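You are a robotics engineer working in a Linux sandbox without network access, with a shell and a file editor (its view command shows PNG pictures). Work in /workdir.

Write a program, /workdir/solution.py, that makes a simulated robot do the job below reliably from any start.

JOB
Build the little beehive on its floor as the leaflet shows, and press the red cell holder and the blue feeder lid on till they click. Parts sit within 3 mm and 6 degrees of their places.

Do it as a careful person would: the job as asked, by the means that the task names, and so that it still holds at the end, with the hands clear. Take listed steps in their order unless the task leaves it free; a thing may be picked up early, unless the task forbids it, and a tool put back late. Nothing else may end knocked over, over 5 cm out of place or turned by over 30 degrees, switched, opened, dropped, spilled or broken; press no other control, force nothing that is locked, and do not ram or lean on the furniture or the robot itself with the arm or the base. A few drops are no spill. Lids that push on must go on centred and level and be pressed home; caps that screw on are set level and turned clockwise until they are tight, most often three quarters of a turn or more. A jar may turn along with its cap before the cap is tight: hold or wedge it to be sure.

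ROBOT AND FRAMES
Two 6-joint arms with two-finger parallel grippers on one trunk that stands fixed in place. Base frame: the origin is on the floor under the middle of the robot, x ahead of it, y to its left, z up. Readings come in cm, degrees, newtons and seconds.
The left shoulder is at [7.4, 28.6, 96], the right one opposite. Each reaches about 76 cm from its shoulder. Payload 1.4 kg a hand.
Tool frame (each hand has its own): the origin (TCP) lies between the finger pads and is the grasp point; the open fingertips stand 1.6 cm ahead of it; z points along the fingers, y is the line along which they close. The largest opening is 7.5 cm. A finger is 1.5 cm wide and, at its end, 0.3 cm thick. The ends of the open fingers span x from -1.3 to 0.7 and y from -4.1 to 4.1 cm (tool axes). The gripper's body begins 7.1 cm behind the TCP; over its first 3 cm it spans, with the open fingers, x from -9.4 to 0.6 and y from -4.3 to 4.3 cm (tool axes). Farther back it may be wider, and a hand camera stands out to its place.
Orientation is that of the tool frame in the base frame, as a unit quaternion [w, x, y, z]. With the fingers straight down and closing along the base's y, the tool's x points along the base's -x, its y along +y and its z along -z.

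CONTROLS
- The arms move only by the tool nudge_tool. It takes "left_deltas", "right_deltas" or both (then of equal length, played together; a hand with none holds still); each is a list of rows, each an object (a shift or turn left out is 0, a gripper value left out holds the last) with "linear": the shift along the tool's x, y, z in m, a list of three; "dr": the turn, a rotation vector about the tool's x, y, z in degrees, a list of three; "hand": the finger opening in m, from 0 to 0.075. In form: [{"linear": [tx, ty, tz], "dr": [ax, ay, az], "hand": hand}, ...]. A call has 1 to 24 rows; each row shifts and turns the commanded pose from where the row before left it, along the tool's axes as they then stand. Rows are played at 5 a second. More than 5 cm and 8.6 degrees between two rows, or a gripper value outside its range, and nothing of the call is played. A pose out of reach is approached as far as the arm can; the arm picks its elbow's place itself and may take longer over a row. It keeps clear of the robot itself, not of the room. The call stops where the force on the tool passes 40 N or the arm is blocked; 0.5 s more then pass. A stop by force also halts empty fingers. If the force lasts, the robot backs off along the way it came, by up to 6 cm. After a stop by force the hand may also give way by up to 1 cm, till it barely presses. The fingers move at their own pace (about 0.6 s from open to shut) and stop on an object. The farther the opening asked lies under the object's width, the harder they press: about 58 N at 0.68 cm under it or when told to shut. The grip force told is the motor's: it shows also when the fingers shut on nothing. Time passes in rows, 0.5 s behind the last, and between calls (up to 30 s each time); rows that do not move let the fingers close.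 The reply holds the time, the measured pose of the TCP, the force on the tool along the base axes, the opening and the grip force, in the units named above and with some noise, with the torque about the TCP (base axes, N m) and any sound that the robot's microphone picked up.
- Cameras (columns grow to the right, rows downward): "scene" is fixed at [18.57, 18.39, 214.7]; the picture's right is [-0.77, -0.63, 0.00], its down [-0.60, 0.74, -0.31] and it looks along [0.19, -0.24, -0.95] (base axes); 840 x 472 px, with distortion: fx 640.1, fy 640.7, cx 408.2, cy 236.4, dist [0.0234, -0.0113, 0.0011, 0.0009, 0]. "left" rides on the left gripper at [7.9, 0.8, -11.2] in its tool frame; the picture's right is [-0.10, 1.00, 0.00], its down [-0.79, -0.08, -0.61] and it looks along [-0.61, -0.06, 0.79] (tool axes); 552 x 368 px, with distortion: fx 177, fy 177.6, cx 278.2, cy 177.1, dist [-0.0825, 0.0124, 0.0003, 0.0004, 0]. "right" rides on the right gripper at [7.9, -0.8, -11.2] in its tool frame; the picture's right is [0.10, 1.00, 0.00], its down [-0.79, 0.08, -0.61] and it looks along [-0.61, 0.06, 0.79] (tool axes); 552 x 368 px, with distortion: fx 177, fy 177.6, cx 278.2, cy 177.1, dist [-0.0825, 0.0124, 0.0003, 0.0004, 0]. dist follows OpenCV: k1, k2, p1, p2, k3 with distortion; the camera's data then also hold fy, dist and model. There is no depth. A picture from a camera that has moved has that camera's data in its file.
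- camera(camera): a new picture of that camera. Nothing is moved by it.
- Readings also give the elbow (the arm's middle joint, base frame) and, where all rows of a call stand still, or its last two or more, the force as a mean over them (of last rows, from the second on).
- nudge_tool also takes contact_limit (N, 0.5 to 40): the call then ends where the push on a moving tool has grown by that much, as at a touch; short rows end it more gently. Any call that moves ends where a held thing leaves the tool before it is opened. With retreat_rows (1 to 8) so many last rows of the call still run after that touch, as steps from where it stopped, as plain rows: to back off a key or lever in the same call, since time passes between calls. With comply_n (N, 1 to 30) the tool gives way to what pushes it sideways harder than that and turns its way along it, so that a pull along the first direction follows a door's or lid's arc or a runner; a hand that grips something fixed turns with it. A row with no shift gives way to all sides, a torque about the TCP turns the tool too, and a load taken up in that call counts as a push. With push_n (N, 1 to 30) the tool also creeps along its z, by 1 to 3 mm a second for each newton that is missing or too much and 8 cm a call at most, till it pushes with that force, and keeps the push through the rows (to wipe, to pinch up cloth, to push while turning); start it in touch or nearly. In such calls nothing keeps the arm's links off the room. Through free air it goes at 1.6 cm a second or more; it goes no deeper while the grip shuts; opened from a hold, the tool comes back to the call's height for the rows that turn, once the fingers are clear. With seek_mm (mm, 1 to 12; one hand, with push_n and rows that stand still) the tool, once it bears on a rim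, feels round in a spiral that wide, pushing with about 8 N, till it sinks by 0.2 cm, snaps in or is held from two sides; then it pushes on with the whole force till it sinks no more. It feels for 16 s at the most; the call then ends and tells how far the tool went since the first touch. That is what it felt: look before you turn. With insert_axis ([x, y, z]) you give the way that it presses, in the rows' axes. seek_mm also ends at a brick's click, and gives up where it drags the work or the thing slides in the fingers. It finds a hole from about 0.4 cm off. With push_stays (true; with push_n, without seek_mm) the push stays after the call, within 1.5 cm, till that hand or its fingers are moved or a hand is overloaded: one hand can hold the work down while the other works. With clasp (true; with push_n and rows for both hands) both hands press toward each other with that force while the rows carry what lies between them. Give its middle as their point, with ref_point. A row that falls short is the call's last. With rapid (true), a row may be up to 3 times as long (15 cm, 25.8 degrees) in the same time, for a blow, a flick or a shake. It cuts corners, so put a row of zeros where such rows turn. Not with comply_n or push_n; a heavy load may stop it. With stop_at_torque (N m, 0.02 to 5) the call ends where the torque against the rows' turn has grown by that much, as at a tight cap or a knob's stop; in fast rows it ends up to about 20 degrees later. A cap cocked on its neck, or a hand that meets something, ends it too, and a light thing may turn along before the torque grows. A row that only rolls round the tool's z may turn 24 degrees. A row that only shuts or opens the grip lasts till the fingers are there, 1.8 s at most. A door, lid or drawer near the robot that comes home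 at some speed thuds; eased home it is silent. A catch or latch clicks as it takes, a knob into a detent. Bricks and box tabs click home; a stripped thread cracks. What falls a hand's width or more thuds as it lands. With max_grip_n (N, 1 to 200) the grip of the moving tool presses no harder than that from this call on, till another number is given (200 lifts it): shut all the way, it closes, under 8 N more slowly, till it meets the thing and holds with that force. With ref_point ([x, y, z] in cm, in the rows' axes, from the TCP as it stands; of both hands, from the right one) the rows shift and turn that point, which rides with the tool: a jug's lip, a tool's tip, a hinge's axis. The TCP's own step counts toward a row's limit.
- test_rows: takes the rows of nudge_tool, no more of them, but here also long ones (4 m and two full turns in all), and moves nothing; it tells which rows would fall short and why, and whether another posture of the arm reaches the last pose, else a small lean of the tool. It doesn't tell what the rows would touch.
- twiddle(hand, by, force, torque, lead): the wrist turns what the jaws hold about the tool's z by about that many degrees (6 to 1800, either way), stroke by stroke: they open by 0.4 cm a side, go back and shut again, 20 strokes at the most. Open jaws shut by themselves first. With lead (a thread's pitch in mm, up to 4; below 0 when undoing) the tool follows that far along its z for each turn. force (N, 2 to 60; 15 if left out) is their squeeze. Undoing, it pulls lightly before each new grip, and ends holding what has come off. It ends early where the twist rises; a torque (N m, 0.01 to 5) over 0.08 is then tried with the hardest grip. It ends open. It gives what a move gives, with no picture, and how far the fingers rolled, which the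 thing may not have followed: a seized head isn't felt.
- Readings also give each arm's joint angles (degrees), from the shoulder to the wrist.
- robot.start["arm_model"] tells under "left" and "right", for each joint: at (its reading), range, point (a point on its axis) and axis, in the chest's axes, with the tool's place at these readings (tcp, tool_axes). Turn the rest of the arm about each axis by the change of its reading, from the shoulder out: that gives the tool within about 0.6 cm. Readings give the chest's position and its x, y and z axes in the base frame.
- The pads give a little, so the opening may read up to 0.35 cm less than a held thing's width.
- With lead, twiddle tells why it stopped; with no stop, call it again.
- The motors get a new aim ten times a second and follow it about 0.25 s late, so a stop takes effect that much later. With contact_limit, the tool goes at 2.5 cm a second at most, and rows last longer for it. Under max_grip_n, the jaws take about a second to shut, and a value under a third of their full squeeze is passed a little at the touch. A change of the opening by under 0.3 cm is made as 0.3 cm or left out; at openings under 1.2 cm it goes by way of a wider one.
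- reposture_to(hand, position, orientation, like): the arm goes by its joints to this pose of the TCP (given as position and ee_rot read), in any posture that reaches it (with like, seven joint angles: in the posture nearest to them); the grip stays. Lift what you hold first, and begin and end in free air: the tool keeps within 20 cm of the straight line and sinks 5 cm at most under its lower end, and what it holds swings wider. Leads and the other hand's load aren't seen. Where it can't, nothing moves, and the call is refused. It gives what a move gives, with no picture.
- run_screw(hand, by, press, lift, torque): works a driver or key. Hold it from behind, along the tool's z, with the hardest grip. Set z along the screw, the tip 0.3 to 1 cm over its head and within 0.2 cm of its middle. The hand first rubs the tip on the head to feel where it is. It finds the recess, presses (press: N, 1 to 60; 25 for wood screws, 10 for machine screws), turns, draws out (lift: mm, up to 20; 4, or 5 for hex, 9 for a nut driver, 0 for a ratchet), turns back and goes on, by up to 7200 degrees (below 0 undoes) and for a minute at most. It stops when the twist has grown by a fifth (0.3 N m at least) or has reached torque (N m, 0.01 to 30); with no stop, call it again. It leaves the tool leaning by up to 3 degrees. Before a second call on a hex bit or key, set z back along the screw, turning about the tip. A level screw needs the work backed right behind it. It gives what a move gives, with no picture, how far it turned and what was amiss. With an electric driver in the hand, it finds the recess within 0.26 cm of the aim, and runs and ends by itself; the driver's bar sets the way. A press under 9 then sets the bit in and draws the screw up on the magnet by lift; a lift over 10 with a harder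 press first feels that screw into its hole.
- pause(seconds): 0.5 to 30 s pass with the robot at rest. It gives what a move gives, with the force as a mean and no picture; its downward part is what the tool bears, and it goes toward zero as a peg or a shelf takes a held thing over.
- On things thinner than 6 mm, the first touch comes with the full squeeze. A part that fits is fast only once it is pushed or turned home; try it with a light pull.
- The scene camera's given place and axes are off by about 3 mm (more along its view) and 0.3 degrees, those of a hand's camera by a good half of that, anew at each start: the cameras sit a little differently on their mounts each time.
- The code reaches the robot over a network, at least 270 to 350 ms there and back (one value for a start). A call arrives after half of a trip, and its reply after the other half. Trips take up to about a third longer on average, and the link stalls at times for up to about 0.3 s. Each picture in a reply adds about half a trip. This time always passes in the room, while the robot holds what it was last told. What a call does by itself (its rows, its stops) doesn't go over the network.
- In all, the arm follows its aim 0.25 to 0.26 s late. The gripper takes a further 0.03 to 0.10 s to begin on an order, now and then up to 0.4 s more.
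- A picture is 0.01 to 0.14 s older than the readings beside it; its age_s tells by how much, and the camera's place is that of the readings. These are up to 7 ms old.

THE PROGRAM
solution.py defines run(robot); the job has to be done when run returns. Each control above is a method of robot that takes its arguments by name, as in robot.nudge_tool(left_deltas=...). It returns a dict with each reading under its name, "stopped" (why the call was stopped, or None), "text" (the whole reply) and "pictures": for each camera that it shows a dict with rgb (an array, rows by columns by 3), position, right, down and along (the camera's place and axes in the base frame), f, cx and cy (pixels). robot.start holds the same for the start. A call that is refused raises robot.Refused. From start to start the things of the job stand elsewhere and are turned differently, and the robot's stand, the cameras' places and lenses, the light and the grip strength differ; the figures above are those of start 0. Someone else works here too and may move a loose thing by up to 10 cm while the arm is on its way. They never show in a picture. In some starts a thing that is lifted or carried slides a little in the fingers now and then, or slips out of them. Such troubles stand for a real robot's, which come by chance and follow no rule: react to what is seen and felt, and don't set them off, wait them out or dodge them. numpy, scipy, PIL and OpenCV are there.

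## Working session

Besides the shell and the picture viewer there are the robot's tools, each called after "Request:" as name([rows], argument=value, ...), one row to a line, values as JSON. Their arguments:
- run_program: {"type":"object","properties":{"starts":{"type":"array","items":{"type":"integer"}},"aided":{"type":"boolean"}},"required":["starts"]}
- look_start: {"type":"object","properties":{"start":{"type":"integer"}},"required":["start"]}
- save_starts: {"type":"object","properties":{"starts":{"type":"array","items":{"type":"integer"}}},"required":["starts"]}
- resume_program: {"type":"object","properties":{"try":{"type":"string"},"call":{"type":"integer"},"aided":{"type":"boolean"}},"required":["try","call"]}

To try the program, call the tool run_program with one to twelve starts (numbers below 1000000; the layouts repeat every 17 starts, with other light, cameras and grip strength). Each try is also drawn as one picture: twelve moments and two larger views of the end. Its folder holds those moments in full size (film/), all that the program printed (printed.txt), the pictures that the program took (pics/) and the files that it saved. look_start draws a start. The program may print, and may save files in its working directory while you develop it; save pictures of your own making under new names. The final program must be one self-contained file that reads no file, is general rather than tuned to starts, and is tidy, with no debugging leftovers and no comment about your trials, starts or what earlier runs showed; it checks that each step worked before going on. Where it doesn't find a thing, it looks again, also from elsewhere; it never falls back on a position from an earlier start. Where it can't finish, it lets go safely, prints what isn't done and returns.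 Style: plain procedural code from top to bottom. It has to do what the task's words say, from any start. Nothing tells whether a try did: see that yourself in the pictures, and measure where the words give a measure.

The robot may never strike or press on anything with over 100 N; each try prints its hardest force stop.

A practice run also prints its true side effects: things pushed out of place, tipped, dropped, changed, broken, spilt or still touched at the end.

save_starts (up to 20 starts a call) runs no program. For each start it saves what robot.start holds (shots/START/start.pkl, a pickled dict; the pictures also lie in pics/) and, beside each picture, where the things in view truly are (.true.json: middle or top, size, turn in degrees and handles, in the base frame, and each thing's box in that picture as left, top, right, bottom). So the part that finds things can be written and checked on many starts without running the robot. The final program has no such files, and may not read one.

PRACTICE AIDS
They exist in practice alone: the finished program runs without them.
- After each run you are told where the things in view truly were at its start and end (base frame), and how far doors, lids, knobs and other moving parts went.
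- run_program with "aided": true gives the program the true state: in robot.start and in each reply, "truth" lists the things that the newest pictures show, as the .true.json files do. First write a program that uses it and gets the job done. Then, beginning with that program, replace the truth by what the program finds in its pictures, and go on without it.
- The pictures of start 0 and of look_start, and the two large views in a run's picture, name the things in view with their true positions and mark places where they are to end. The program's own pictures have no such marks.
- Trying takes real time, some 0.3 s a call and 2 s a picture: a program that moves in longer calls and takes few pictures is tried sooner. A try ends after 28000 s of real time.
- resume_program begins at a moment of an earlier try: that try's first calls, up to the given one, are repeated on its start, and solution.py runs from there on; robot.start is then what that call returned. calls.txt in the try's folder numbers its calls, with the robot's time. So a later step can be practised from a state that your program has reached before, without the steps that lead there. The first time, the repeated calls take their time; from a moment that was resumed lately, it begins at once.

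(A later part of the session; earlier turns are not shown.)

```bash
cd /workdir && cat src/f_parts.py src/g_find.py
```

```text
# -------------------------------------------------------------------------------------------------------------- parts
# The hive's x runs along its long side, and its entrance faces -y.

TABLE = 74.0
FRAMES = ["frame 1", "frame 2", "frame 3", "frame 4"]
SMALL = ["grille", "block", "holder", "dish", "cup", "lid"]
ORDER = ["grille", "block", "box", *FRAMES, "dummy", "crown", "holder", "dish", "cup", "lid", "roof"]

SHAPES = {
    "floor": make_shape(
        mirrored((7.7, 8.9, 5.3, 6.5, 0, 0.4), "xy") + mirrored((4.2, 8.9, -6.5, 6.5, 0.4, 0.8), "x")
        + mirrored((-4.2, 4.2, 2.7, 6.5, 0.4, 0.8), "y") + mirrored((4.95, 8.9, -6.5, 6.5, 0.8, 1.4), "x")
        + mirrored((-4.95, 4.95, 3.45, 6.5, 0.8, 1.4), "y") + mirrored((7.5, 8.9, -6.5, 6.5, 1.4, 3.0), "x")
        + mirrored((3.55, 7.5, -6.5, -5.5, 1.4, 3.0), "x") + mirrored((6.75, 7.35, 4.75, 5.35, 1.4, 3.9), "xy")
        + mirrored((2.6, 3.4, -5.25, -5.0, 1.4, 1.7), "x") + mirrored((2.6, 3.4, -6.9, -6.65, 1.4, 1.7), "x")
        + [(-7.5, 7.5, 5.5, 6.5, 1.4, 3.0), (-5.5, 5.5, -9.5, -6.5, 1.0, 1.4)]),
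    "grille": make_shape([(-4.8, 4.8, -3.3, 3.3, 0, 0.4), (-2, 2, -0.55, 0.55, 0.4, 1.6)]),
    "block": make_shape([(-3.4, 3.4, -0.6, 0.6, 0.7, 1.55)] + mirrored((1.07, 3.4, -0.6, 0.6, 0, 0.7), "x")),
    "box": make_shape(
        mirrored((7.5, 8.9, -6.5, 6.5, 0, 9), "x") + mirrored((-7.5, 7.5, 5.5, 6.5, 0, 8), "y")
        + mirrored((-7.5, 7.5, 6.1, 6.5, 8, 9), "y") + mirrored((0.9, 2.1, 5.5, 6.1, 8, 9), "xy")
        + mirrored((3.9, 5.1, 5.5, 6.1, 8, 9), "xy") + mirrored((6.9, 7.5, 5.5, 6.1, 8, 9), "xy"),
        [(x, 0, 0, 0.25, 9, 9.75) for x in (-8.2, 8.2)]),
    **dict.fromkeys(FRAMES, make_shape(
        [(-0.8, 0.8, -6, 6, 6.7, 7.6), (-0.6, 0.6, -4.4, 4.4, 0, 0.65), (-0.3, 0.3, -4.4, 4.4, 0.65, 6.7)]
        + mirrored((-0.6, 0.6, 4.4, 5, 0, 6.7), "y"))),
    "dummy": make_shape([(-0.8, 0.8, -6, 6, 6.7, 7.6), (-0.5, 0.5, -5, 5, 0, 6.7)]),
    "crown": make_shape([(-8.9, 8.9, -6.5, 6.5, 0, 0.8), (0.6, 1.9, -3.1, 3.1, 0.8, 2.4)],
                        holes=[(-4.2, 0, 1.14, 0.8), (4.8, 0, 0.94, 0.8), (-8.2, 0, 0.35, 0.8), (8.2, 0, 0.35, 0.8)]),
    "holder": make_shape(tubes=[(0, 0, 0, 0.78, 0, 0.68), (0, 0, 0, 1.36, 0.68, 1.95)]),
    "dish": make_shape(tubes=[(0, 0, 0, 1.0, 0, 0.6), (0, 0, 0, 3.0, 0.6, 0.9), (0, 0, 2.67, 3.0, 0.9, 3.0),
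                              (0, 0, 0, 0.65, 0.9, 2.3)]),
    "cup": make_shape(tubes=[(0, 0, 0, 1.22, 0, 1.87)]),
    "lid": make_shape(tubes=[(0, 0, 0, 2.6, 0, 0.4), (0, 0, 0, 2.97, 0.38, 0.67), (0, 0, 0, 0.85, 0.67, 1.8)]),
    "roof": make_shape([(-9.83, 9.83, -7.4, 7.4, 0.05, 6.0), (-10.02, 10.02, -7.58, 7.58, 6.0, 6.15),
                        (-4.38, 4.38, -0.99, 0.99, 6.15, 7.75)]),
    "stand": make_shape(
        [(-8.5, 8.5, -6.3, 6.3, 0, 0.6)] + mirrored((-8.5, 8.5, 5.4, 6.3, 0.6, 7.9), "y")
        + mirrored((1.1, 2.3, 5.4, 6.3, 7.9, 8.2), "xy") + mirrored((4.5, 5.7, 5.4, 6.3, 7.9, 8.2), "xy")
        + mirrored((7.9, 8.5, 5.4, 6.3, 7.9, 8.2), "xy")),
    "leaflet": make_shape([(-21, 21, 0, 14, 0, 0.1)], spacing=0.8),
    "sheet": make_shape([(-21, 21, 0, 29.7, 0, 0.2)], spacing=0.8)}
IN_STAND = {name: shifted(x, 0, 1.2) for name, x in zip(FRAMES + ["dummy"], (-6.8, -3.4, 3.4, 6.8, 0))}
COMES_WITH = {"stand": IN_STAND, "leaflet": {"sheet": shifted(z=0.8) @ turned(x=59)}}


def finger_outline(opening):
    """Points along the edges at which a hand's camera sees its own fingers against the room."""
    knots = np.array([(-4.4, 0.09, -3.4), (-1.58, -0.05, 0.02), (-0.35, -0.03, 1.49), (0.65, 0.03, 1.6),
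                      (0.65, 0.24, 1.6), (0.6, 0.75, -1.08), (0.72, 2.0, -4.39)]) + (0, opening / 2, 0)
    lines = [np.linspace(knots[i], knots[i + 1], 15) * (1, side, 1) for i in (0, 1, 2, 4, 5) for side in (-1, 1)]
    return {"points": np.vstack([(line[1:] + line[:-1]) / 2 for line in lines]), "tubes": [],
            "along": unit(np.vstack([np.diff(line, axis=0) for line in lines]))}


OUTLINES = {**SHAPES, **dict.fromkeys(HANDS, finger_outline(7.5))}


def make_rim(height, key=0.0, play=(0.09, 0.09), roomy=True):
    """An edge that a part can catch on, at a height above its seat. key: the height, in the part, of what has to fit.
    play: how far off it may be in x and y. roomy: whether there is room for a run-up above the edge."""
    return {"height": height, "key": key * UP, "play": np.array(play), "roomy": roomy}


def grasp_at(x, y, z, heading, pitch):
    """The tool's pose with its fingertips down to this place."""
    return tool_pose((x, y, z + 0.5 * abs(np.sin(np.radians(pitch)))), heading, pitch) @ shifted(-0.15, 0, -1.6)


def make_part(fold, weight, holds, carrier=None, seat=(0, 0, 0), rims=(make_rim(0),), lift=0.0, clicks=False):
    """fold: in how many turns the part looks the same. weight: in newtons. holds: where the fingertips take it, as
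    (x, y, z, heading, width). lift: from how high it has to come straight down."""
    grasps = [(grasp_at(*hold, pitch), width, ((pitch - 10) / 20 if clicks else pitch / 55) ** 2 + 3 * (width > 6.5))
              for *hold, width in holds for pitch in np.arange(-30, 61, 7.5)]
    return {"turns": np.array([turned(z=360 * i / fold) for i in range(fold)]), "round": fold > 2, "weight": weight,
            **{column: np.array(values) for column, values in zip(("grasps", "widths", "costs"), zip(*grasps))},
            "carrier": carrier, "seat": shifted(*seat), "rims": rims, "lift": max(lift, rims[0]["height"]),
            "clicks": clicks}


PARTS = {
    "floor": make_part(1, 2.0, [(x, -0.4, 1.75, heading, 1.4) for x in (-8.2, 8.2) for heading in (-90, 90)]
                       + [(0, 6, 1.75, heading, 1.0) for heading in (0, 180)]),
    "grille": make_part(2, 0.3, [(0, 0, 0.65, 0, 1.1)], "floor", (0, 0, 0.85), [make_rim(0.55)], 3.1),
    "block": make_part(2, 0.1, [(0, 0, 0.4, 0, 1.2), (0, 0, 0.4, 90, 6.8)], "floor", (0, -5.95, 1.4),
                       [make_rim(1.6, play=(0.09, 0.13)), make_rim(0.4, play=(0.3, 0.09), roomy=False)]),
    "box": make_part(2, 2.6, [(side * 8.2, 0, 6.8, 90, 1.4) for side in (-1, 1)]
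                     + [(0, side * 6, 6.3, 0, 1.0) for side in (-1, 1)], "floor", (0, 0, 3), [make_rim(0.9)]),
    **{name: make_part(2, 0.5, [(0, 0, 6.65, 90, 1.6)], "box", (x, 0, 1.3),
                       [make_rim(6.7, play=(0.35, 0.22), roomy=False), make_rim(1.0, key=6.7)], 8.3)
       for name, x in zip(FRAMES + ["dummy"], (-6, -3, 0, 3, 6))},
    "crown": make_part(1, 1.2, [(1.25, 0, 1.05, heading, 1.3) for heading in (-90, 90)], "box", (0, 0, 9.05),
                       [make_rim(0.75)]),
    "holder": make_part(24, 0.1, [(0, 0, 1.05, 0, 2.8)], "crown", (4.8, 0, 0.14), [make_rim(0.66)], 2.4, clicks=True),
    "dish": make_part(24, 0.3, [(0, 0, 1.3, 0, 6.0)], "crown", (-4.2, 0, 0.2), [make_rim(0.6)], 2.2),
    "cup": make_part(24, 0.1, [(0, 0, 0.7, 0, 2.5)], "dish", (0, 0, 0.85), [make_rim(1.45)], 2.1),
    "lid": make_part(24, 0.2, [(0, 0, 0.9, 0, 1.7)], "dish", (0, 0, 2.6), [make_rim(0.4)], clicks=True),
    "roof": make_part(2, 3.0, [(x, 0, 6.45, 0, 2.0) for x in (0.5, 2)], "box", (0, 0, 8.55), [make_rim(1.45)], 5.3)}
RESTS = {name: [shifted(z=TABLE)] for name in SHAPES}       # how a thing can lie on the table; upright first


def allow_tipping(name, turns, holds, pitches):
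    """Adds the rests after these turns, the first of them on the side, and grasps that stand the part up from there.
    The holds are given in the axes of the table, from the part's origin as it lies on its side."""
    part = PARTS[name]
    RESTS[name] += [shifted(z=TABLE - carried(turn, SHAPES[name]["points"])[:, 2].min()) @ turn for turn in turns]
    for (*hold, width), pitch in itertools.product(holds, pitches):
        part.update(grasps=np.vstack([part["grasps"], [inverse(turns[0]) @ grasp_at(*hold, pitch)]]),
                    widths=np.r_[part["widths"], width], costs=np.r_[part["costs"], 7.0])


for thin in IN_STAND:
    allow_tipping(thin, [turned(y=88)], [(7.15, side * 5.75, -0.35, side * 90, 0.9) for side in (-1, 1)], (0, -25))
for small, spin, heights, depth, size in (("block", 90, (0.7, 1.0), 0.15, 6.8), ("holder", 0, (1.2,), 0.6, 2.8),
                                          ("dish", 0, (1.6,), 0.8, 6.0), ("cup", 0, (0.98,), 0.55, 2.5)):
    allow_tipping(small, [turned(y=90) @ turned(z=spin), turned(y=180)],
                  [(height, 0, -depth, heading, size) for height in heights for heading in (0, 180)], (-40, 0, 50))
BUILT = []


def seat_in_hive(name):
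    part = PARTS[name]
    return part["seat"] if part["carrier"] is None else seat_in_hive(part["carrier"]) @ part["seat"]


def seat_of(name):
    return where(PARTS[name]["carrier"]) @ PARTS[name]["seat"]


# ------------------------------------------------------------------------------------------------------ finding things
# A tint is (log red/green, log blue/green, log brightness), less that of the table. A colour runs from shade to light.

COLOURS = {"table": ((0.0, 0.0, -0.7), (0.0, 0.0, 0.2)), "grey": ((0.14, -0.16, -0.5), (0.11, -0.09, 0.5)),
           "pine": ((0.36, -0.56, 0.1), (0.17, -0.26, 0.38)), "brown": ((0.52, -0.95, -1.2), (0.33, -0.42, -0.1)),
           "dark": ((0.55, -0.6, -1.8), (0.36, -0.25, -0.4)), "yellow": ((0.33, -1.3, -0.8), (0.19, -0.6, 0.25)),
           "sage": ((0.03, -0.43, -1.0), (0.04, -0.3, 0.25)), "green": ((-0.66, -0.7, -1.1), (-0.3, -0.42, 0.0)),
           "red": ((1.05, -0.2, -0.7), (0.55, -0.08, 0.05)), "blue": ((-0.38, 0.26, -0.6), (-0.13, 0.11, 0.15))}
PAINT = {"floor": ["brown"], "grille": ["grey"], "block": ["yellow"], "box": ["sage"], "dummy": ["dark"],
         "crown": ["pine"], "holder": ["red"], "dish": ["grey"], "cup": ["green"], "lid": ["blue"], "roof": ["grey"],
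         "leaflet": ["grey"], "sheet": ["grey", "pine"], "stand": ["pine", "brown", "dark", "yellow"],
         **dict.fromkeys(FRAMES, ["pine", "yellow", "brown"])}
TABLE_TINT = {}
CELLS = corners(np.arange(10, 100), np.arange(-70, 70), (TABLE,))   # the table's plane, centimetre by centimetre
GROUND = {"bare": np.zeros(len(CELLS), bool), "seen": np.zeros(len(CELLS), bool)}


def tint_of(colours):
    logs = np.log(np.maximum(colours, 0) + 10)
    return np.stack([logs[..., 0] - logs[..., 1], logs[..., 2] - logs[..., 1], logs.mean(axis=-1)], axis=-1)


def values_at(image, pixels):
    rows, columns = image.shape[:2]
    return image[np.clip(np.rint(pixels[..., 1]).astype(int), 0, rows - 1),
                 np.clip(np.rint(pixels[..., 0]).astype(int), 0, columns - 1)]


def learn_table_tint(view):
    """Takes the commonest bluish tint in the middle of the work area as the table's."""
    points = corners(np.arange(35, 70), np.arange(-40, 40), (TABLE,))
    pixels, inside = project(view, points)
    tints = tint_of(values_at(view["soft"], pixels[inside & ~robot_hides(view["camera"], points)]))
    blueness = tints[:, 1] - tints[:, 0]
    tint = np.median(tints[blueness >= np.percentile(blueness, 75)], axis=0)
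    TABLE_TINT[view["camera"]] = np.median(tints[np.argsort(length((tints - tint)[:, :2]))[:len(tints) // 3]], axis=0)


def shares_of(view, colours):
    """For colours in a view: the share of each of COLOURS."""
    tints = (tint_of(colours) - TABLE_TINT[view["camera"]]).astype(np.float32)
    likely = []
    for ends in np.array(list(COLOURS.values()), np.float32):
        width = 0.035 + 0.1 * length(ends.mean(axis=0)[:2])
        scale = np.array([width, width, 0.3], np.float32)
        away, run = (tints - ends[0]) / scale, (ends[1] - ends[0]) / scale
        away -= np.clip(away @ run / (run @ run), 0, 1)[..., None] * run
        likely.append((1 + np.sum(away * away, axis=-1) / 6) ** -4.5 / width ** 1.5)
    return np.stack(likely, axis=-1) / (sum(likely) + 0.15)[..., None]


def colour_shares(view):
    if "shares" not in view:
        view["shares"] = shares_of(view, view["soft"])
    return view["shares"]


def map_ground(view):
    """Notes which cells the view shows, and where it shows the bare table."""
    pixels, inside = project(view, CELLS)
    seen = inside & ~robot_hides(view["camera"], CELLS) & ~things_hide(view["camera"], CELLS, things())
    GROUND["seen"] |= seen
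    GROUND["bare"] |= seen & (values_at(colour_shares(view), pixels)[:, 0] > 0.6)
    solid = cv2.morphologyEx(GROUND["bare"].reshape(90, -1).astype(np.uint8), cv2.MORPH_OPEN, np.ones((3, 3)))
    patches = cv2.connectedComponents(cv2.dilate(solid, np.ones((9, 9))))[1][solid > 0]
    GROUND["outline"] = ConvexHull(CELLS[solid.ravel() > 0][patches == np.bincount(patches).argmax(), :2]).equations


def off_table(points):
    """How far the points lie outside the part of the table that has been seen; below zero inside."""
    return np.max(points[..., :2] @ GROUND["outline"][:, :2].T + GROUND["outline"][:, 2], axis=-1)


def points_inside(shape):
    points = RANDOM.uniform(shape["low"], shape["high"], (3000, 3))
    return points[depth_outside(shape, points) < -0.05][:120]


SOLIDS = {name: points_inside(shape) for name, shape in SHAPES.items()}


def paint_of(name):
    return np.isin(list(COLOURS), PAINT[name]).astype(np.float32)


def family(name):
    return [other for other in things() if name in lineage(other)]


def heights_over(name, points):
    """How high a thing stands over points of the table."""
    frame = where(name)
    sky = frame[:3, 3] + 5000 * UP
    return np.maximum((sky[2] - TABLE) * (1 - first_hit(SHAPES[name], into(frame, sky), into(frame, points))), 0)


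def top_samples(name):
    """Points on top of a thing and of what it carries, with their paints, and pairs of low and high points just beside
    it. They are given in the base's axes, from the point on the table under its origin."""
    members = family(name)
    extent = np.vstack([carried(where(member), SHAPES[member]["points"]) for member in members])[:, :2]
    across, along = (np.arange(ends.min() - 1.5, ends.max() + 1.5, 0.25) for ends in extent.T)
    grid = corners(across, along, (TABLE,))
    tops = np.array([heights_over(member, grid) for member in members], np.float32)
    height = tops.max(axis=0).reshape(len(across), -1)
    near, far = (cv2.dilate(height, cv2.getStructuringElement(cv2.MORPH_ELLIPSE, (size, size))) for size in (5, 7))
    core = RANDOM.permutation(np.flatnonzero(cv2.erode(height, np.ones((3, 3))) > 0))[:60]
    ring = RANDOM.permutation(np.flatnonzero(~binary_fill_holes(near) & (far > 0)))[:40]
    grid -= (*where(name)[:2, 3], TABLE)
    heights = height.ravel()[core] * (RANDOM.uniform(0.2, 1, len(core)) if name == "box" else 1)
    return (grid[core] + np.outer(heights, UP), np.array([paint_of(members[i]) for i in tops.argmax(axis=0)[core]]),
            np.array([grid[ring], grid[ring] + np.outer(far.ravel()[ring], UP)]))


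def open_pixels(view, names):
    """A map of where the picture shows neither the robot nor these things."""
    fx, fy, cx, cy, *distortion = view["lens"]
    rows, columns = view["image"].shape[:2]
    pixels = corners(np.arange(1.5, rows, 4), np.arange(1.5, columns, 4), (0,))[:, None, 1::-1].copy()
    rays = cv2.undistortPoints(pixels, np.array([[fx, 0, cx], [0, fy, cy], [0, 0, 1]]), np.array(distortion, float))
    eye = where(view["camera"])
    rays = np.c_[rays[:, 0], np.ones(len(rays))] @ eye[:3, :3].T
    points = eye[:3, 3] + rays * np.minimum((eye[2, 3] - TABLE) / np.maximum(-rays[:, 2], 1e-6), 400)[:, None]
    hidden = robot_hides(view["camera"], points) | things_hide(view["camera"], points, names)
    return ~cv2.resize(hidden.reshape(len(np.arange(1.5, rows, 4)), -1).astype(np.uint8), (columns, rows)).astype(bool)


def spread_out(points, places):
    """The points as they lie with the thing at each place (x, y, turn, height)."""
    flat = (points[:, :2] @ (1, 1j)) * np.exp(1j * np.radians(places[:, 2:3])) + places[:, :2] @ [[1], [1j]]
    return np.dstack([flat.real, flat.imag, points[:, 2] + places[:, 3:] + TABLE])


def cell_values(table_map, points):
    return values_at(table_map.reshape(90, -1), (points[..., :2] - CELLS[0, :2])[..., ::-1])


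def laid_on(ground, samples, places):
    """The places, each at the height at which the thing lies there on a map of heights."""
    places = np.c_[places[:, :3], np.zeros(len(places))]
    if ground.any():
        places[:, 3] = np.percentile(cell_values(ground, spread_out(samples[0], places)), 80, axis=1, method="lower")
    return places


def colour_match(view, shown, samples, places):
    """For each place: how well the colours on and beside the thing fit, and what share of it shows."""
    core, paints, ring = samples
    pixels, inside = project(view, spread_out(np.vstack([core, *ring]), places))
    seen, shares, count = inside & values_at(shown, pixels), values_at(colour_shares(view), pixels), len(core)
    on = np.sum(np.sum(shares[:, :count] * paints, axis=-1) * seen[:, :count], axis=1)
    beside = 0.7 * shares[:, count:] @ paints.mean(axis=0) + 0.3 * (1 - shares[:, count:, 0])
    beside = np.where(seen[:, count:], beside, 0.15).reshape(len(places), 2, -1)
    return on / (seen[:, :count].sum(axis=1) + 1) - beside.min(axis=1).mean(axis=1), seen[:, :count].mean(axis=1)


def joint_match(views, shown, samples, places):
    """The colour match over several views; what shows only a little counts for less."""
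    match, share = np.transpose([colour_match(*pair, samples, places) for pair in zip(views, shown)], (1, 0, 2))
    return np.sum(match * share, axis=0) / np.maximum(share.sum(axis=0), 0.7)


def candidates(views, shown, name, samples, ground):
    """The places that the colours speak for, for a thing that lies as it does now, on a map of heights."""
    size, on_end = length(SHAPES[name]["high"] - SHAPES[name]["low"]), abs(where(name)[2, 2]) > 0.5
    spacing = min(0.5 + size / 12, 2.5)
    span = 360 if not on_end or name in ("floor", "crown", "stand") else 1 if is_round(name) else 180
    if name == "leaflet":
        places = corners(np.arange(50, 100, spacing), np.arange(-40, 25, spacing), (-100, -90, -80))
    else:
        places = corners(np.arange(12, 95, spacing), np.arange(-62, 56, spacing), np.arange(0, span, 22.5))
        places = places[off_table(places) < 3 - size / 5]
    few = samples[0][:16], samples[1][:16], samples[2][:, :6]
    places = laid_on(ground, few, places)
    places = places[np.argsort(-joint_match(views, shown, few, places))[:800]]
    for noise in (0.5, 0.4, 0.3, 0.2, 0.1):
        places = places[np.argsort(-joint_match(views, shown, samples, places))[:100]]
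        steps = RANDOM.normal(size=(7, len(places), 4)) * (spacing, spacing, 110 * spacing / size, 0) * noise
        places = laid_on(ground, samples, np.vstack([places, *(places + steps)]))
    scores = joint_match(views, shown, samples, places)
    chosen = []
    for place in places[np.argsort(-scores)[:np.sum(scores > max(0.1, 0.6 * scores.max()))]]:
        if len(chosen) < 3 and all(length((place - other)[:2]) > 2 or abs(wrapped(place[2] - other[2], span)) > 12
                                   for other in chosen):
            chosen.append(place)
    for place in chosen[:span == 360]:
        middle = spread_out(samples[0] * (not on_end), place[None])[0].mean(axis=0)
        chosen.append(np.r_[2 * middle[:2] - place[:2], place[2] + 180, place[3]])
    return chosen


def is_round(name):
    return name in PARTS and PARTS[name]["round"]


def off_rest(name, rest):
    """How far, at most, a thing is above or below where it would be in a rest."""
    return np.abs(carried(where(name) - rest, SHAPES[name]["points"])[:, 2]).max()


def is_standing(name):
    return off_rest(name, RESTS[name][0]) < 0.1


def settled(name, rest):
    """The pose of a thing after it has settled, where it is, into a rest."""
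    turn = turned(z=yaw_of(where(name) @ inverse(rest)))
    return pose((*where(name)[:2, 3], rest[2, 3]), (turn @ rest)[:3, :3])


def table_spread(name, shift, turn, askew=False):
    """The spread of a thing that nothing carries. If it lies in a rest it stays so, unless it may lie askew."""
    if askew or min(off_rest(name, rest) for rest in RESTS[name]) > 0.1:
        spread = np.repeat([shift, turn], 3).astype(float)
    else:
        spread = np.r_[shift * (1 - where(name)[2, :3] ** 2), turn * where(name)[2, :3] ** 2]
    spread[5] *= not is_round(name)
    return np.maximum(spread, 1e-3)


def overall(fit, names=None):
    """The share of these bodies' edge points that a fit has matched."""
    counts, shares = np.transpose([fit[name] for name in names or fit])
    return counts @ shares / (counts.sum() + 4)


def search(views, name, rest, places=(), askew=False):
    """Looks for a thing that lies in a rest, at these places or all over the table; or for one that lies about so,
    askew or on top of others. Returns a score and the best pose."""
    put(name, rest)
    members, samples = family(name), top_samples(name)
    others = [other for other in things() if other not in members]
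    ground = np.max([0 * CELLS[:, 2]] + [heights_over(other, CELLS) for other in others if askew], axis=0)
    shown = [open_pixels(view, [] if askew else others) for view in views]
    best = 0.0, rest
    for x, y, turn, height in places or candidates(views, shown, name, samples, ground):
        put(name, shifted(x, y, height) @ turned(z=turn) @ rest)
        for share in (1.0, 0.4):
            lock_on(views, members, name, table_spread(name, 0.6 * share, 5 * share, askew))
        fit = refine(views, members, {name: table_spread(name, 0.5, 4, askew)}, {name: where(name)})
        if off_rest(name, rest) < 0.3:
            put(name, settled(name, rest))
        place = np.zeros((1, 4))
        place[0, :2] = where(name)[:2, 3]
        own = top_samples(name)
        own[2][0, :, 2] = np.minimum(own[2][1, :, 2], height)
        score = joint_match(views, shown, own, place)[0] * overall(fit) * (1 - 0.1 * askew)
        best = max(best, (score, where(name)), key=lambda pair: pair[0])
    return best


def aim_by_colour(view, hand):
    """Turns a hand about its camera till the known things and the bare table show in their colours."""
    loose = [name for name in things() if WORLD[name]["parent"] is None]
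    samples = [top_samples(name) for name in loose]
    ground = CELLS[RANDOM.permutation(np.flatnonzero(GROUND["bare"] & (np.abs(CELLS[:, 1]) < 50)))[:400]]
    points = np.vstack([ground] + [core + (*where(name)[:2, 3], TABLE) for name, (core, _, _) in zip(loose, samples)])
    paints = np.vstack([np.tile(np.eye(len(COLOURS))[0], (len(ground), 1))] + [sample[1] for sample in samples])
    keep = ~things_hide(view["camera"], points + 0.1 * UP, things())
    eye, shown = where(view["camera"]), open_pixels(view, [])
    local, paints = into(eye, points[keep]), paints[keep]
    turns = np.zeros((1, 3))
    for noise, count in ((3.5, 1500), (1.0, 30), (0.4, 30)):
        turns = (turns[:, None] + RANDOM.normal(size=(len(turns), count, 3)) * noise).reshape(-1, 3)
        pixels, inside = project(view, carried(eye, local @ Rotation.from_rotvec(turns, degrees=True).as_matrix()))
        match = np.sum(values_at(colour_shares(view), pixels) * paints, axis=-1)
        scores = np.where(inside & values_at(shown, pixels), match, 0.55).mean(axis=1)
        turns = turns[np.argsort(-scores)[:15]]
    put(hand, eye @ turned(*turns[0]) @ inverse(WORLD[view["camera"]]["pose"]))
```

```bash
cd /workdir && cat src/h_plan.py
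```

```text
# ----------------------------------------------------------------------------------------------------------- planning
# Choices are weighed by costs; BARRED or more means that it can't be done.

BARRED = 100.0
REGRASP = 14.0          # above this cost a part is set down and taken anew, where that is cheaper
REST = {"left": np.array([15.0, -32, 110, 78, 0, 0]), "right": np.array([-15.0, -32, 110, 78, 0, 0])}
MOST_INWARD = 72.0      # the swing at which an arm meets the trunk
SHUNNED = {hand: [] for hand in HANDS}      # postures in which a step has failed, each with its cost
OPENINGS = {}                               # what best_opening has worked out
TRUNK = make_shape([(-20, 14, -50, 50, 0, 97), (-20, 12, -14, 14, 97, 160)], spacing=20)


def skin(hulls, spacing):
    """Points all over these convex pieces."""
    points = []
    for face in np.vstack([hull["faces"] for hull in hulls]):
        count = int(np.ceil(length(face - np.roll(face, 1, axis=0)).max() / spacing))
        points += [(i, j, count - i - j) @ face / count for i in range(count + 1) for j in range(count + 1 - i)]
    points = np.array(points)
    spread = np.unique(np.round(points / spacing), axis=0, return_index=True)[1]
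    return np.vstack([points[spread]] + [hull["corners"] for hull in hulls])


FINGER_SKIN = np.vstack([skin(FINGER_HULLS[:1], 0.5), skin(FINGER_HULLS[1:], 1.2)])
PALM_SKIN = skin(PALM_HULLS + CAMERA_HULLS, 2.0)
ROUGH_SKINS = skin(FINGER_HULLS, 4.0), skin(PALM_HULLS + CAMERA_HULLS, 4.0)
HAND_CORNERS = np.vstack([PALM_HULLS[0]["corners"], CAMERA_HULLS[0]["corners"]])
LINK_SKINS = {index: skin([LINK_HULLS[index]], spacing) for index, spacing in ((2, 6.0), (3, 3.5))}
HAND_MARGINS = np.r_[np.tile(0.07 * (1.6 - FINGER_SKIN[:, 2]), 2), np.full(len(PALM_SKIN), 1.0)]


def hand_points(opening, finger=FINGER_SKIN, palm=PALM_SKIN):
    finger = finger + (0, opening / 2, 0)
    return np.vstack([finger, finger * (1, -1, 1), palm])


def outside_bounds(shape, points):
    return length(np.maximum(np.maximum(shape["low"] - points, points - shape["high"]), 0))


def hand_room(tool, opening, names):
    """The least room, up to 1 cm, that the hand has beyond its margins."""
    points = carried(tool, hand_points(opening))
    room = min(1.0, np.min(points[:, 2] - np.minimum(HAND_MARGINS, 0.75)) - TABLE + 0.1)
    for name in names:
        local = into(where(name), points)
        near = outside_bounds(SHAPES[name], local) < HAND_MARGINS + room
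        if near.any():
            room = min(room, np.min(depth_outside(SHAPES[name], local[near]) - HAND_MARGINS[near]))
    return room


def crowding(hand, tool, opening, names):
    """The cost of the nearness of a hand and its forearm to these things."""
    room = hand_room(tool, opening, names)
    if room < -0.15:
        return BARRED
    frames = joint_frames(hand, joints_to_read(hand, tool))
    forearm = np.vstack([carried(frames[index], points) for index, points in LINK_SKINS.items()])
    gap = min([gaps_to(name, where(name), forearm) for name in names] + [forearm[:, 2].min() - TABLE])
    return BARRED if gap < 1.5 else 8 * max(0.3 - room, 0) + 1 - room + max(4 - gap, 0)


def strain(hand, tools, placing=False):
    """The cost of tool poses for the arm's joints and for coming near to the trunk or the table. A stretched arm is
    unsteady, which matters most in placing."""
    joints = joints_to_read(hand, tools)
    room = np.minimum(joints - JOINT_LOW, JOINT_HIGH - joints)
    room[..., 0] = np.minimum(room[..., 0], MOST_INWARD + joints[..., 0] * np.sign(ARM_FOOT[hand][1]))
    nearest = np.min(tools[..., ::2, :3] @ HAND_CORNERS.T, axis=-1) + tools[..., ::2, 3]
    room = np.concatenate([room, nearest - (TRUNK["high"][0], TABLE)], axis=-1)
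    tight = np.maximum(1 - room[..., :7] / (40, 40, 60, 18, 70, 35, 10), 0)
    stretched = (60 if placing else 8) * np.maximum(1 - room[..., 2] / 40, 0) ** 2
    shunned = sum(cost * np.maximum(1 - length(joints - posture) / 30, 0) for posture, cost in SHUNNED[hand])
    barred = BARRED * (room < (5, 5, 16, 4, 8, 6, 3.5, 0.5)).any(axis=-1)
    return tight ** 2 @ (3, 3, 6, 2, 3, 3, 5) + stretched + shunned + barred


def lifting_strain(hand, name, tools, placing=False):
    """The cost of holding a part with these tool poses and of lifting it from there."""
    lifted = strain(hand, shifted(z=max(PARTS[name]["lift"], 2.5) + 2) @ tools)
    rolled = is_round(name) & (np.abs(tools[..., 2, 1]) > 0.3)
    return strain(hand, tools, placing) + np.where(lifted < BARRED, lifted / 2, lifted) + BARRED * rolled


def grasp_strain(hand, name, frames, placing=False):
    """The cost of holding a part at these poses, for each of its grasps, in the turn that suits the arm best."""
    part = PARTS[name]
    tools = frames[..., None, None, :, :] @ part["turns"][:, None] @ part["grasps"]
    return lifting_strain(hand, name, tools, placing).min(axis=-2) + part["costs"]


def holder_of(name):
    return WORLD[name]["parent"] if WORLD[name]["parent"] in HANDS else None


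def tool_for(name, frame):
    """The pose of the tool that brings the part it holds to this pose."""
    return frame @ inverse(WORLD[name]["pose"])


def rough_cost(name, starts, goals):
    """The cost of taking a part from start to goal poses in one grasp, whatever stands in the way."""
    costs = [0.6 * grasp_strain(hand, name, starts) + grasp_strain(hand, name, goals, True) for hand in HANDS]
    return np.min(costs, axis=(0, -1))


def others_than(name):
    return [other for other in things() if name not in lineage(other)]


def slanted(grasps, skew, lean):
    """The grasps, turned about the part's upright and leant aside, with the fingertips kept in their place."""
    out = turned(z=skew) @ grasps @ turned(x=lean)
    out[..., 3] += (grasps - out) @ (0, 0, 1.6, 1)
    return out


def best_opening(hand, tool, width, slant):
    """The cost of a hand's nearness to things as it stands round a part, and the opening for that."""
    key = hash((hand, tool.tobytes(), width, *(where(name).tobytes() for name in things())))
    if key not in OPENINGS:
        wide = min(width + 2.4 + slant / 15, 7.5)
        OPENINGS[key] = min((crowding(hand, tool, opening, things()) + wide - opening, opening)
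                            for opening in np.maximum(wide - np.array([0, 0.8, 1.4]), width + 0.7))
    return OPENINGS[key]


def best_grasp(name, goal, slants=((0, 0),)):
    """The best plan to take a part to the goal with one of these pairs of skew and lean; None if there is none. A part
    that is taken at a slant comes to lie squarely in the fingers."""
    part = PARTS[name]
    square = part["turns"][:, None] @ part["grasps"]
    grasps = np.concatenate([slanted(square, *slant) for slant in slants], axis=1)
    slant_of, widths = np.repeat(np.abs(slants), len(part["widths"]), axis=0), np.tile(part["widths"], len(slants))
    own_costs = np.tile(part["costs"], len(slants)) + slant_of @ (1 / 6, 1 / 4)
    square = np.tile(square, (1, len(slants), 1, 1))
    tools = where(name) @ grasps, goal @ square
    costs = [np.array([lifting_strain(hand, name, tools[end], end) + own_costs for hand in HANDS]) for end in (0, 1)]
    openings = {}
    while True:
        totals = 0.6 * costs[0].min(axis=1) + costs[1].min(axis=1)
        side, index = np.unravel_index(totals.argmin(), totals.shape)
        if totals[side, index] >= BARRED / 2:
            return None
        keys = [(end, side, costs[end][side, :, index].argmin(), index) for end in (0, 1)]
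        hand, width, slant = HANDS[side], widths[index], slant_of[index].sum()
        if all(key in openings for key in keys):
            return {"cost": totals[side, index], "hand": hand, "opening": openings[keys[0]], "width": width,
                    "grasp": grasps[keys[0][2], index], "square": square[keys[0][2], index], "slant": slant}
        end, _, way, _ = key = next(key for key in keys if key not in openings)
        tool = tools[end][way, index]
        if end == 0:
            cost, openings[key] = best_opening(hand, tool, width, slant)
        else:
            cost, openings[key] = crowding(hand, tool, width + 0.7, others_than(name)), None
        costs[end][side, way, index] += cost


def best_placing(name, goal):
    """The cost and the tool's pose to put a held part at the goal, in the turn that suits the arm best."""
    hand, tools = holder_of(name), tool_for(name, goal @ PARTS[name]["turns"])
    costs = lifting_strain(hand, name, tools, True)
    costs += [crowding(hand, tool, ARMS[hand]["width"] + 0.7, others_than(name)) for tool in tools]
    return costs.min(), tools[costs.argmin()]


def plan_grasp(name, goal):
    """The hand, grasp and opening to take a part to the goal; at a slant only if no hand can take it squarely at all."""
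    if name not in loose_things() or best_grasp(name, where(name)):
        return best_grasp(name, goal)
    skews = range(-45, 46, 15) if is_standing(name) and not is_round(name) else [0]
    return best_grasp(name, goal, list(itertools.product(skews, (0, -7, 7, -14, 14))))


def moving_cost(name, goal):
    """The cost of bringing a part to the goal in one grasp, from the hand or from where it lies."""
    if holder_of(name):
        return best_placing(name, goal)[0]
    plan = plan_grasp(name, goal)
    return plan["cost"] if plan else BARRED


def seating_cost(name):
    """The cost of bringing a part to its seat in one square grasp."""
    if holder_of(name):
        return best_placing(name, seat_of(name))[0]
    plan = best_grasp(name, seat_of(name))
    return plan["cost"] if plan else BARRED


def fetching_cost(name, spot, site):
    """The cost of taking a part from this spot to its seat, with the hive at that site built up to it. If it lies on
    its side there, the cost of standing it up."""
    now, cost = dict(WORLD), 0
    put(name, spot)
    if not is_standing(name):
        cost = moving_cost(name, settled(name, RESTS[name][0]))
    elif name in ORDER:
        put("floor", site)
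        for earlier in ORDER[len(BUILT):ORDER.index(name)]:
            put(earlier, seat_of(earlier), PARTS[earlier]["carrier"])
        cost = seating_cost(name)
    WORLD.update(now)
    return cost


def footprint(name, margin):
    low, high = SHAPES[name]["low"] - margin, SHAPES[name]["high"] + margin
    return corners(*(np.linspace(low[i], high[i], int((high[i] - low[i]) / 1.5) + 2) for i in (0, 1)), (0.5,))


def table_poses(xs, ys, turns):
    return np.array([shifted(x, y, TABLE) @ turned(z=turn) for x, y, turn in corners(xs, ys, turns)])


def spread_over(frames, points):
    return np.einsum("nij,mj->nmi", frames[:, :3, :3], points) + frames[:, None, :3, 3]


def gaps_to(name, frame, points):
    """How near each set of points comes to a thing at that pose."""
    return outside_bounds(SHAPES[name], into(frame, points)).min(axis=-1)


def table_cost(points, room):
    """The cost of each set of points for lying off the table, or with less than this room from anything unknown."""
    known = GROUND["bare"].copy()
    for name in things():
        known |= outside_bounds(SHAPES[name], into(where(name), CELLS)) < 2.5 + SHAPES[name]["high"][2] / 3
    known = cv2.morphologyEx(known.reshape(90, -1).astype(np.uint8), cv2.MORPH_CLOSE, np.ones((2, 2)))
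    clear = cv2.morphologyEx(known | (off_table(CELLS) > -1.5).reshape(90, -1), cv2.MORPH_CLOSE, np.ones((3, 3)))
    gaps = cell_values(cv2.distanceTransform(clear, cv2.DIST_L2, 5), points).min(axis=-1)
    free = (cell_values(known, points) & (off_table(points) < -0.5)).all(axis=-1)
    return BARRED * ~free + 15 * np.maximum(1 - gaps / room, 0) ** 2


def site_points(sites):
    """The table that the hive needs at these poses of its floor."""
    return spread_over(sites, np.vstack([footprint("floor", 0.3), footprint("roof", 0.3)]))


def unlike(frames, costs, shift, turn):
    """The indices of these poses by rising cost, leaving out what is barred and what is much like an earlier one."""
    costs, turns = costs.copy(), np.array([yaw_of(frame) for frame in frames])
    while costs.size and costs.min() < BARRED:
        index = costs.argmin()
        costs[(length((frames - frames[index])[:, :2, 3]) < shift) & (abs(wrapped(turns - turns[index])) < turn)] = np.inf
        yield index


def building_cost(site, set_aside):
    """The cost of all grasps that it takes to build the hive at a site, with some small parts taken out of the way."""
    now = dict(WORLD)
    for name in set_aside:
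        forget(name)
    cost = 0 if np.allclose(site, where("floor")) else moving_cost("floor", site)
    put("floor", site)
    for name in ORDER:
        if cost < BARRED:
            direct = seating_cost(name) if name in things() else BARRED
            put(name, seat_of(name), PARTS[name]["carrier"])
            regrasp = 2 if name in set_aside else 5 if name in SMALL else 12
            cost += direct if direct < REGRASP else min(direct, seating_cost(name) / 1.6 + regrasp)
    WORLD.update(now)
    return cost


def choose_site():
    """Where the hive is best built, and the small parts that lie in the way there."""
    sites = table_poses(np.arange(32, 60, 2), np.arange(-18, 15, 2), range(0, 360, 15))
    sites = np.vstack([where("floor")[None], sites])
    points, costs, in_way = site_points(sites), np.r_[0, np.full(len(sites) - 1, 4.0)], {}
    for name in others_than("floor"):
        gaps = gaps_to(name, where(name), points)
        if name in SMALL:
            in_way[name] = gaps < 1.5
            costs += np.where(in_way[name], 2.5, 0.3 * np.maximum(4 - gaps, 0))
        elif WORLD[name]["parent"] is None:
            costs += np.where(gaps < 1, BARRED, 0.6 * np.maximum(4 - gaps, 0))
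    costs[1:] += table_cost(points[1:], 8)
    costs[0] = min(costs[0], 10)
    rough, free = costs.copy(), np.flatnonzero(costs < BARRED)
    rough[free[1:]] += rough_cost("floor", sites[0], sites[free[1:]])
    for name in ("grille", "block", "box", FRAMES[0], FRAMES[2], "dummy", "crown", "lid", "roof"):
        seats = sites[free] @ seat_in_hive(name)
        at_seat = np.min([grasp_strain(hand, name, seats, True) for hand in HANDS], axis=(0, -1))
        direct = rough_cost(name, where(name), seats) if name in things() else at_seat
        rough[free] += np.minimum(direct, at_seat + 9) * (1.7 if name in IN_STAND else 1) / 1.5
    best = np.inf, 0
    for count, index in enumerate(itertools.islice(unlike(sites, rough, 5, 25), 30)):
        if count < 6 or best[0] > BARRED:
            cost = costs[index] + building_cost(sites[index], [name for name in in_way if in_way[name][index]])
            best = min(best, (cost, index))
    return sites[best[1]], [name for name in in_way if in_way[name][best[1]]]


def choose_spot(name, site, on_side=False):
    """A free pose on the table, off the hive's site, that a part can be put at. Best is one from which it can be taken
    straight to its seat; else one that is unlike its present pose will do. None if there is no such pose. A tipped part
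    that can't be stood up at once goes on its side first."""
    part, hand = PARTS[name], holder_of(name)
    if not (hand or plan_grasp(name, where(name))):
        return None
    turns = np.arange(0, 360, 45) if on_side else np.arange(0, 360 / len(part["turns"]), 22.5)
    spots = table_poses(np.arange(22, 68, 2), np.arange(-46, 47, 2), turns)
    points = spread_over(spots, footprint(name, 0.3))
    gaps = np.min([gaps_to(other, where(other), points) for other in others_than(name)]
                  + [gaps_to(other, site, points) - 1 for other in ("floor", "roof")], axis=0)
    costs = table_cost(points, 16) + np.where(gaps > 1.5, 0.5 * np.maximum(7 - gaps, 0), BARRED)
    rest = shifted(z=-TABLE) @ RESTS[name][on_side]
    goals = spots[costs < BARRED] @ turned(z=yaw_of(rest)) if on_side else site @ seat_in_hive(name)
    spots, costs = spots[costs < BARRED] @ rest, costs[costs < BARRED]
    if hand:
        rough = lifting_strain(hand, name, tool_for(name, spots[:, None] @ part["turns"]), True).min(axis=1)
    else:
        away = length((spots - where(name))[:, :2, 3])
        alike = np.abs(spots - where(name))[:, :2, :2].max(axis=(1, 2)) * (on_side or not part["round"]) + away / 12
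        costs += 20 * (alike < 0.5)
        rough = np.minimum(rough_cost(name, where(name), spots), BARRED / 3 + away / 3)
    rough += np.minimum(rough_cost(name, spots, goals), BARRED / 4)
    best = BARRED, None
    for count, index in enumerate(itertools.islice(unlike(spots, costs + rough, 3, 20), 90)):
        if count < 12 or best[0] > BARRED / 3 * (1 + on_side / 2):
            cost = costs[index] + moving_cost(name, spots[index])
            if cost < best[0]:
                cost += min(fetching_cost(name, spots[index], site), BARRED / 3 * (1 + on_side / 2))
                best = min(best, (cost, spots[index]), key=lambda pair: pair[0])
    if best[1] is None and not on_side and tilt_of(where(name)) > 45 and len(RESTS[name]) > 1:
        return choose_spot(name, site, True)
    return best[1]


def other_hand(hand):
    return HANDS[hand == "left"]


def held_by(hand):
    return [name for name in things() if hand in lineage(name)]


def hand_and_load(hand):
    """Points on a hand and on what it holds, in the tool's axes."""
    tool = inverse(where(hand))
    load = [carried(tool @ where(name), SHAPES[name]["points"][::1 + len(SHAPES[name]["points"]) // 90])
            for name in held_by(hand)]
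    return np.vstack([hand_points(ARMS[hand]["opening"] if load else 7.5, *ROUGH_SKINS)] + load)


def is_clear(hand):
    """Whether a hand and its load are well away from the table and the things on it."""
    points = carried(where(hand), hand_and_load(hand))
    gaps = [gaps_to(name, where(name), points) for name in things() if hand not in lineage(name)]
    return min(gaps + [points[:, 2].min() - TABLE]) > 2


def way_room(hand, postures, other_hulls):
    """For each posture: how near it comes to things, the trunk and the other arm, and how high it is above the table."""
    points = spread_over(np.array([true_tool(hand, joints) for joints in postures]), hand_and_load(hand))
    frames = np.array([joint_frames(hand, joints) for joints in postures])
    whole = np.hstack([points] + [spread_over(frames[:, index], part) for index, part in LINK_SKINS.items()])
    gaps = [gaps_to(name, where(name), whole) for name in things() if hand not in lineage(name)]
    gaps.append(depth_outside(TRUNK, whole.reshape(-1, 3)).reshape(len(postures), -1).min(axis=1))
    for hull, frame in other_hulls:
        gaps.append((into(frame, whole) @ hull["planes"][:, :3].T + hull["planes"][:, 3]).max(axis=2).min(axis=1) - 1.5)
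    return np.min(gaps, axis=0), points[..., 2].min(axis=1) - TABLE


def way_cost(gaps, heights):
    return np.maximum(3.5 - gaps, 0) ** 2 + 20 * (np.minimum(gaps, heights) < 0.5) + np.maximum(11 - heights, 0) / 5


def postures_along(hand, corners_of_way, shift, turn):
    """Postures along straight joint moves, no more than about a shift and a turn of the tool apart."""
    postures = []
    for first, second in zip(corners_of_way, corners_of_way[1:]):
        tools = [tool_at(hand, joints) for joints in np.linspace(first, second, 7)]
        steps = np.array([step_between(*pair) for pair in zip(tools, tools[1:])])
        count = 6 * max(length(steps[:, :3]).max() / shift, length(steps[:, 3:]).max() / turn)
        postures += list(np.linspace(first, second, max(1, int(np.ceil(count))) + 1)[1:])
    return postures


def plan_way(hand, goal):
    """The cost and the corners, in joint angles, of the clearest way from the arm's posture to the goal."""
    start, hulls = ARMS[hand]["joints"], robot_hulls(other_hand(hand))
    best = np.inf, None
    for first, second, drawn_in in sorted(itertools.product((0, 12, 28), (0, 12, 28), (0, 0.45)), key=sum):
        vias = [np.clip(end + rise * np.array([0, -1, 0, 1, 0, 0]), JOINT_LOW + 3, JOINT_HIGH - 3)
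                for end, rise in ((start, first), (goal, second))]
        vias[1:1] = [(1 - drawn_in) * (vias[0] + vias[1]) / 2 + drawn_in * REST[hand]] if drawn_in else []
        effort = (first + second + 60 * drawn_in) / 20
        if effort < best[0]:
            way = [start, *vias, goal]
            cost = effort + way_cost(*way_room(hand, postures_along(hand, way, 3, 12) + [goal], hulls)).sum()
            best = min(best, (cost, way), key=lambda pair: pair[0])
    return best


def assume(hand, joints):
    ARMS[hand]["joints"] = joints
    put(hand, true_tool(hand, joints))


def is_in_way(other, goal):
    """Whether the way of one arm to a posture would be clearer with the other arm parked."""
    hand, now = other_hand(other), ARMS[other]["joints"]
    cost = plan_way(hand, goal)[0]
    if cost < 1 or np.abs(now - REST[other]).max() < 5:
        return False
    assume(other, REST[other])
    cost -= plan_way(hand, goal)[0]
    assume(other, now)
    return cost > 1


def plan_watch(worker, name, drop):
    """The posture from which the other hand's camera best sees a part in the worker's hand come down by drop."""
    hand, now = other_hand(worker), {side: ARMS[side]["joints"] for side in HANDS}
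    hulls, eye = robot_hulls(worker), where(hand + " camera")
    assume(worker, joints_to_read(worker, shifted(z=-drop) @ where(worker)))
    hulls += robot_hulls(worker)
    low, high = np.maximum(SHAPES[name]["low"], (-99, -99, PARTS[name]["rims"][-1]["key"][2])), SHAPES[name]["high"]
    points = carried(where(name), corners(*np.linspace(low, np.minimum(high, (99, 99, low[2] + 2.5)), 4).T))
    target, best_range = points.mean(axis=0), 19 + 0.35 * length(high - low)
    options = corners(np.arange(-180, 180, 15), (25, 40, 55, 70), (-80, -40, 0, 40, 80))
    sights = np.tile([tool_pose(target, *option) for option in options], (4, 1, 1))
    ranges = np.repeat(best_range + np.array([0, 4, 9, 16]), len(options))
    tools = sights @ turned(y=6) @ shifted(*-WORLD[hand + " camera"]["pose"][:3, 3])
    tools[:, :3, 3] -= ranges[:, None] * sights[:, :3, 2]
    tools, ranges = np.vstack([tools, where(hand)[None]]), np.r_[ranges, length(target - eye[:3, 3])]
    lines = np.vstack([sights[:, :3, 2], unit(target - eye[:3, 3])])
    alike = lines @ unit(target - where(worker + " camera")[:3, 3])
    costs = strain(hand, tools) / 2 + np.abs(ranges - best_range) / 4 + 4 * alike ** 2 + 6 * (lines[:, 2] + 0.65) ** 2
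    costs[-1] += -0.8 if lines[-1] @ eye[:3, 2] > 0.7 else BARRED
    best = BARRED / 2, REST[hand]
    for index in np.argsort(costs)[:300]:
        if costs[index] < best[0]:
            joints = joints_to_read(hand, tools[index])
            gaps, heights = way_room(hand, [joints], hulls)
            if min(gaps[0], heights[0] - 2) > 3:
                assume(hand, joints)
                hidden = robot_hides(hand + " camera", points) | things_hide(hand + " camera", points, loose_things())
                cost = costs[index] + 8 * hidden.mean() + 3 * way_cost(gaps - 1, heights)[0]
                best = min(best, (cost, joints), key=lambda pair: pair[0])
    for side in HANDS:
        assume(side, now[side])
    return best[1]
```

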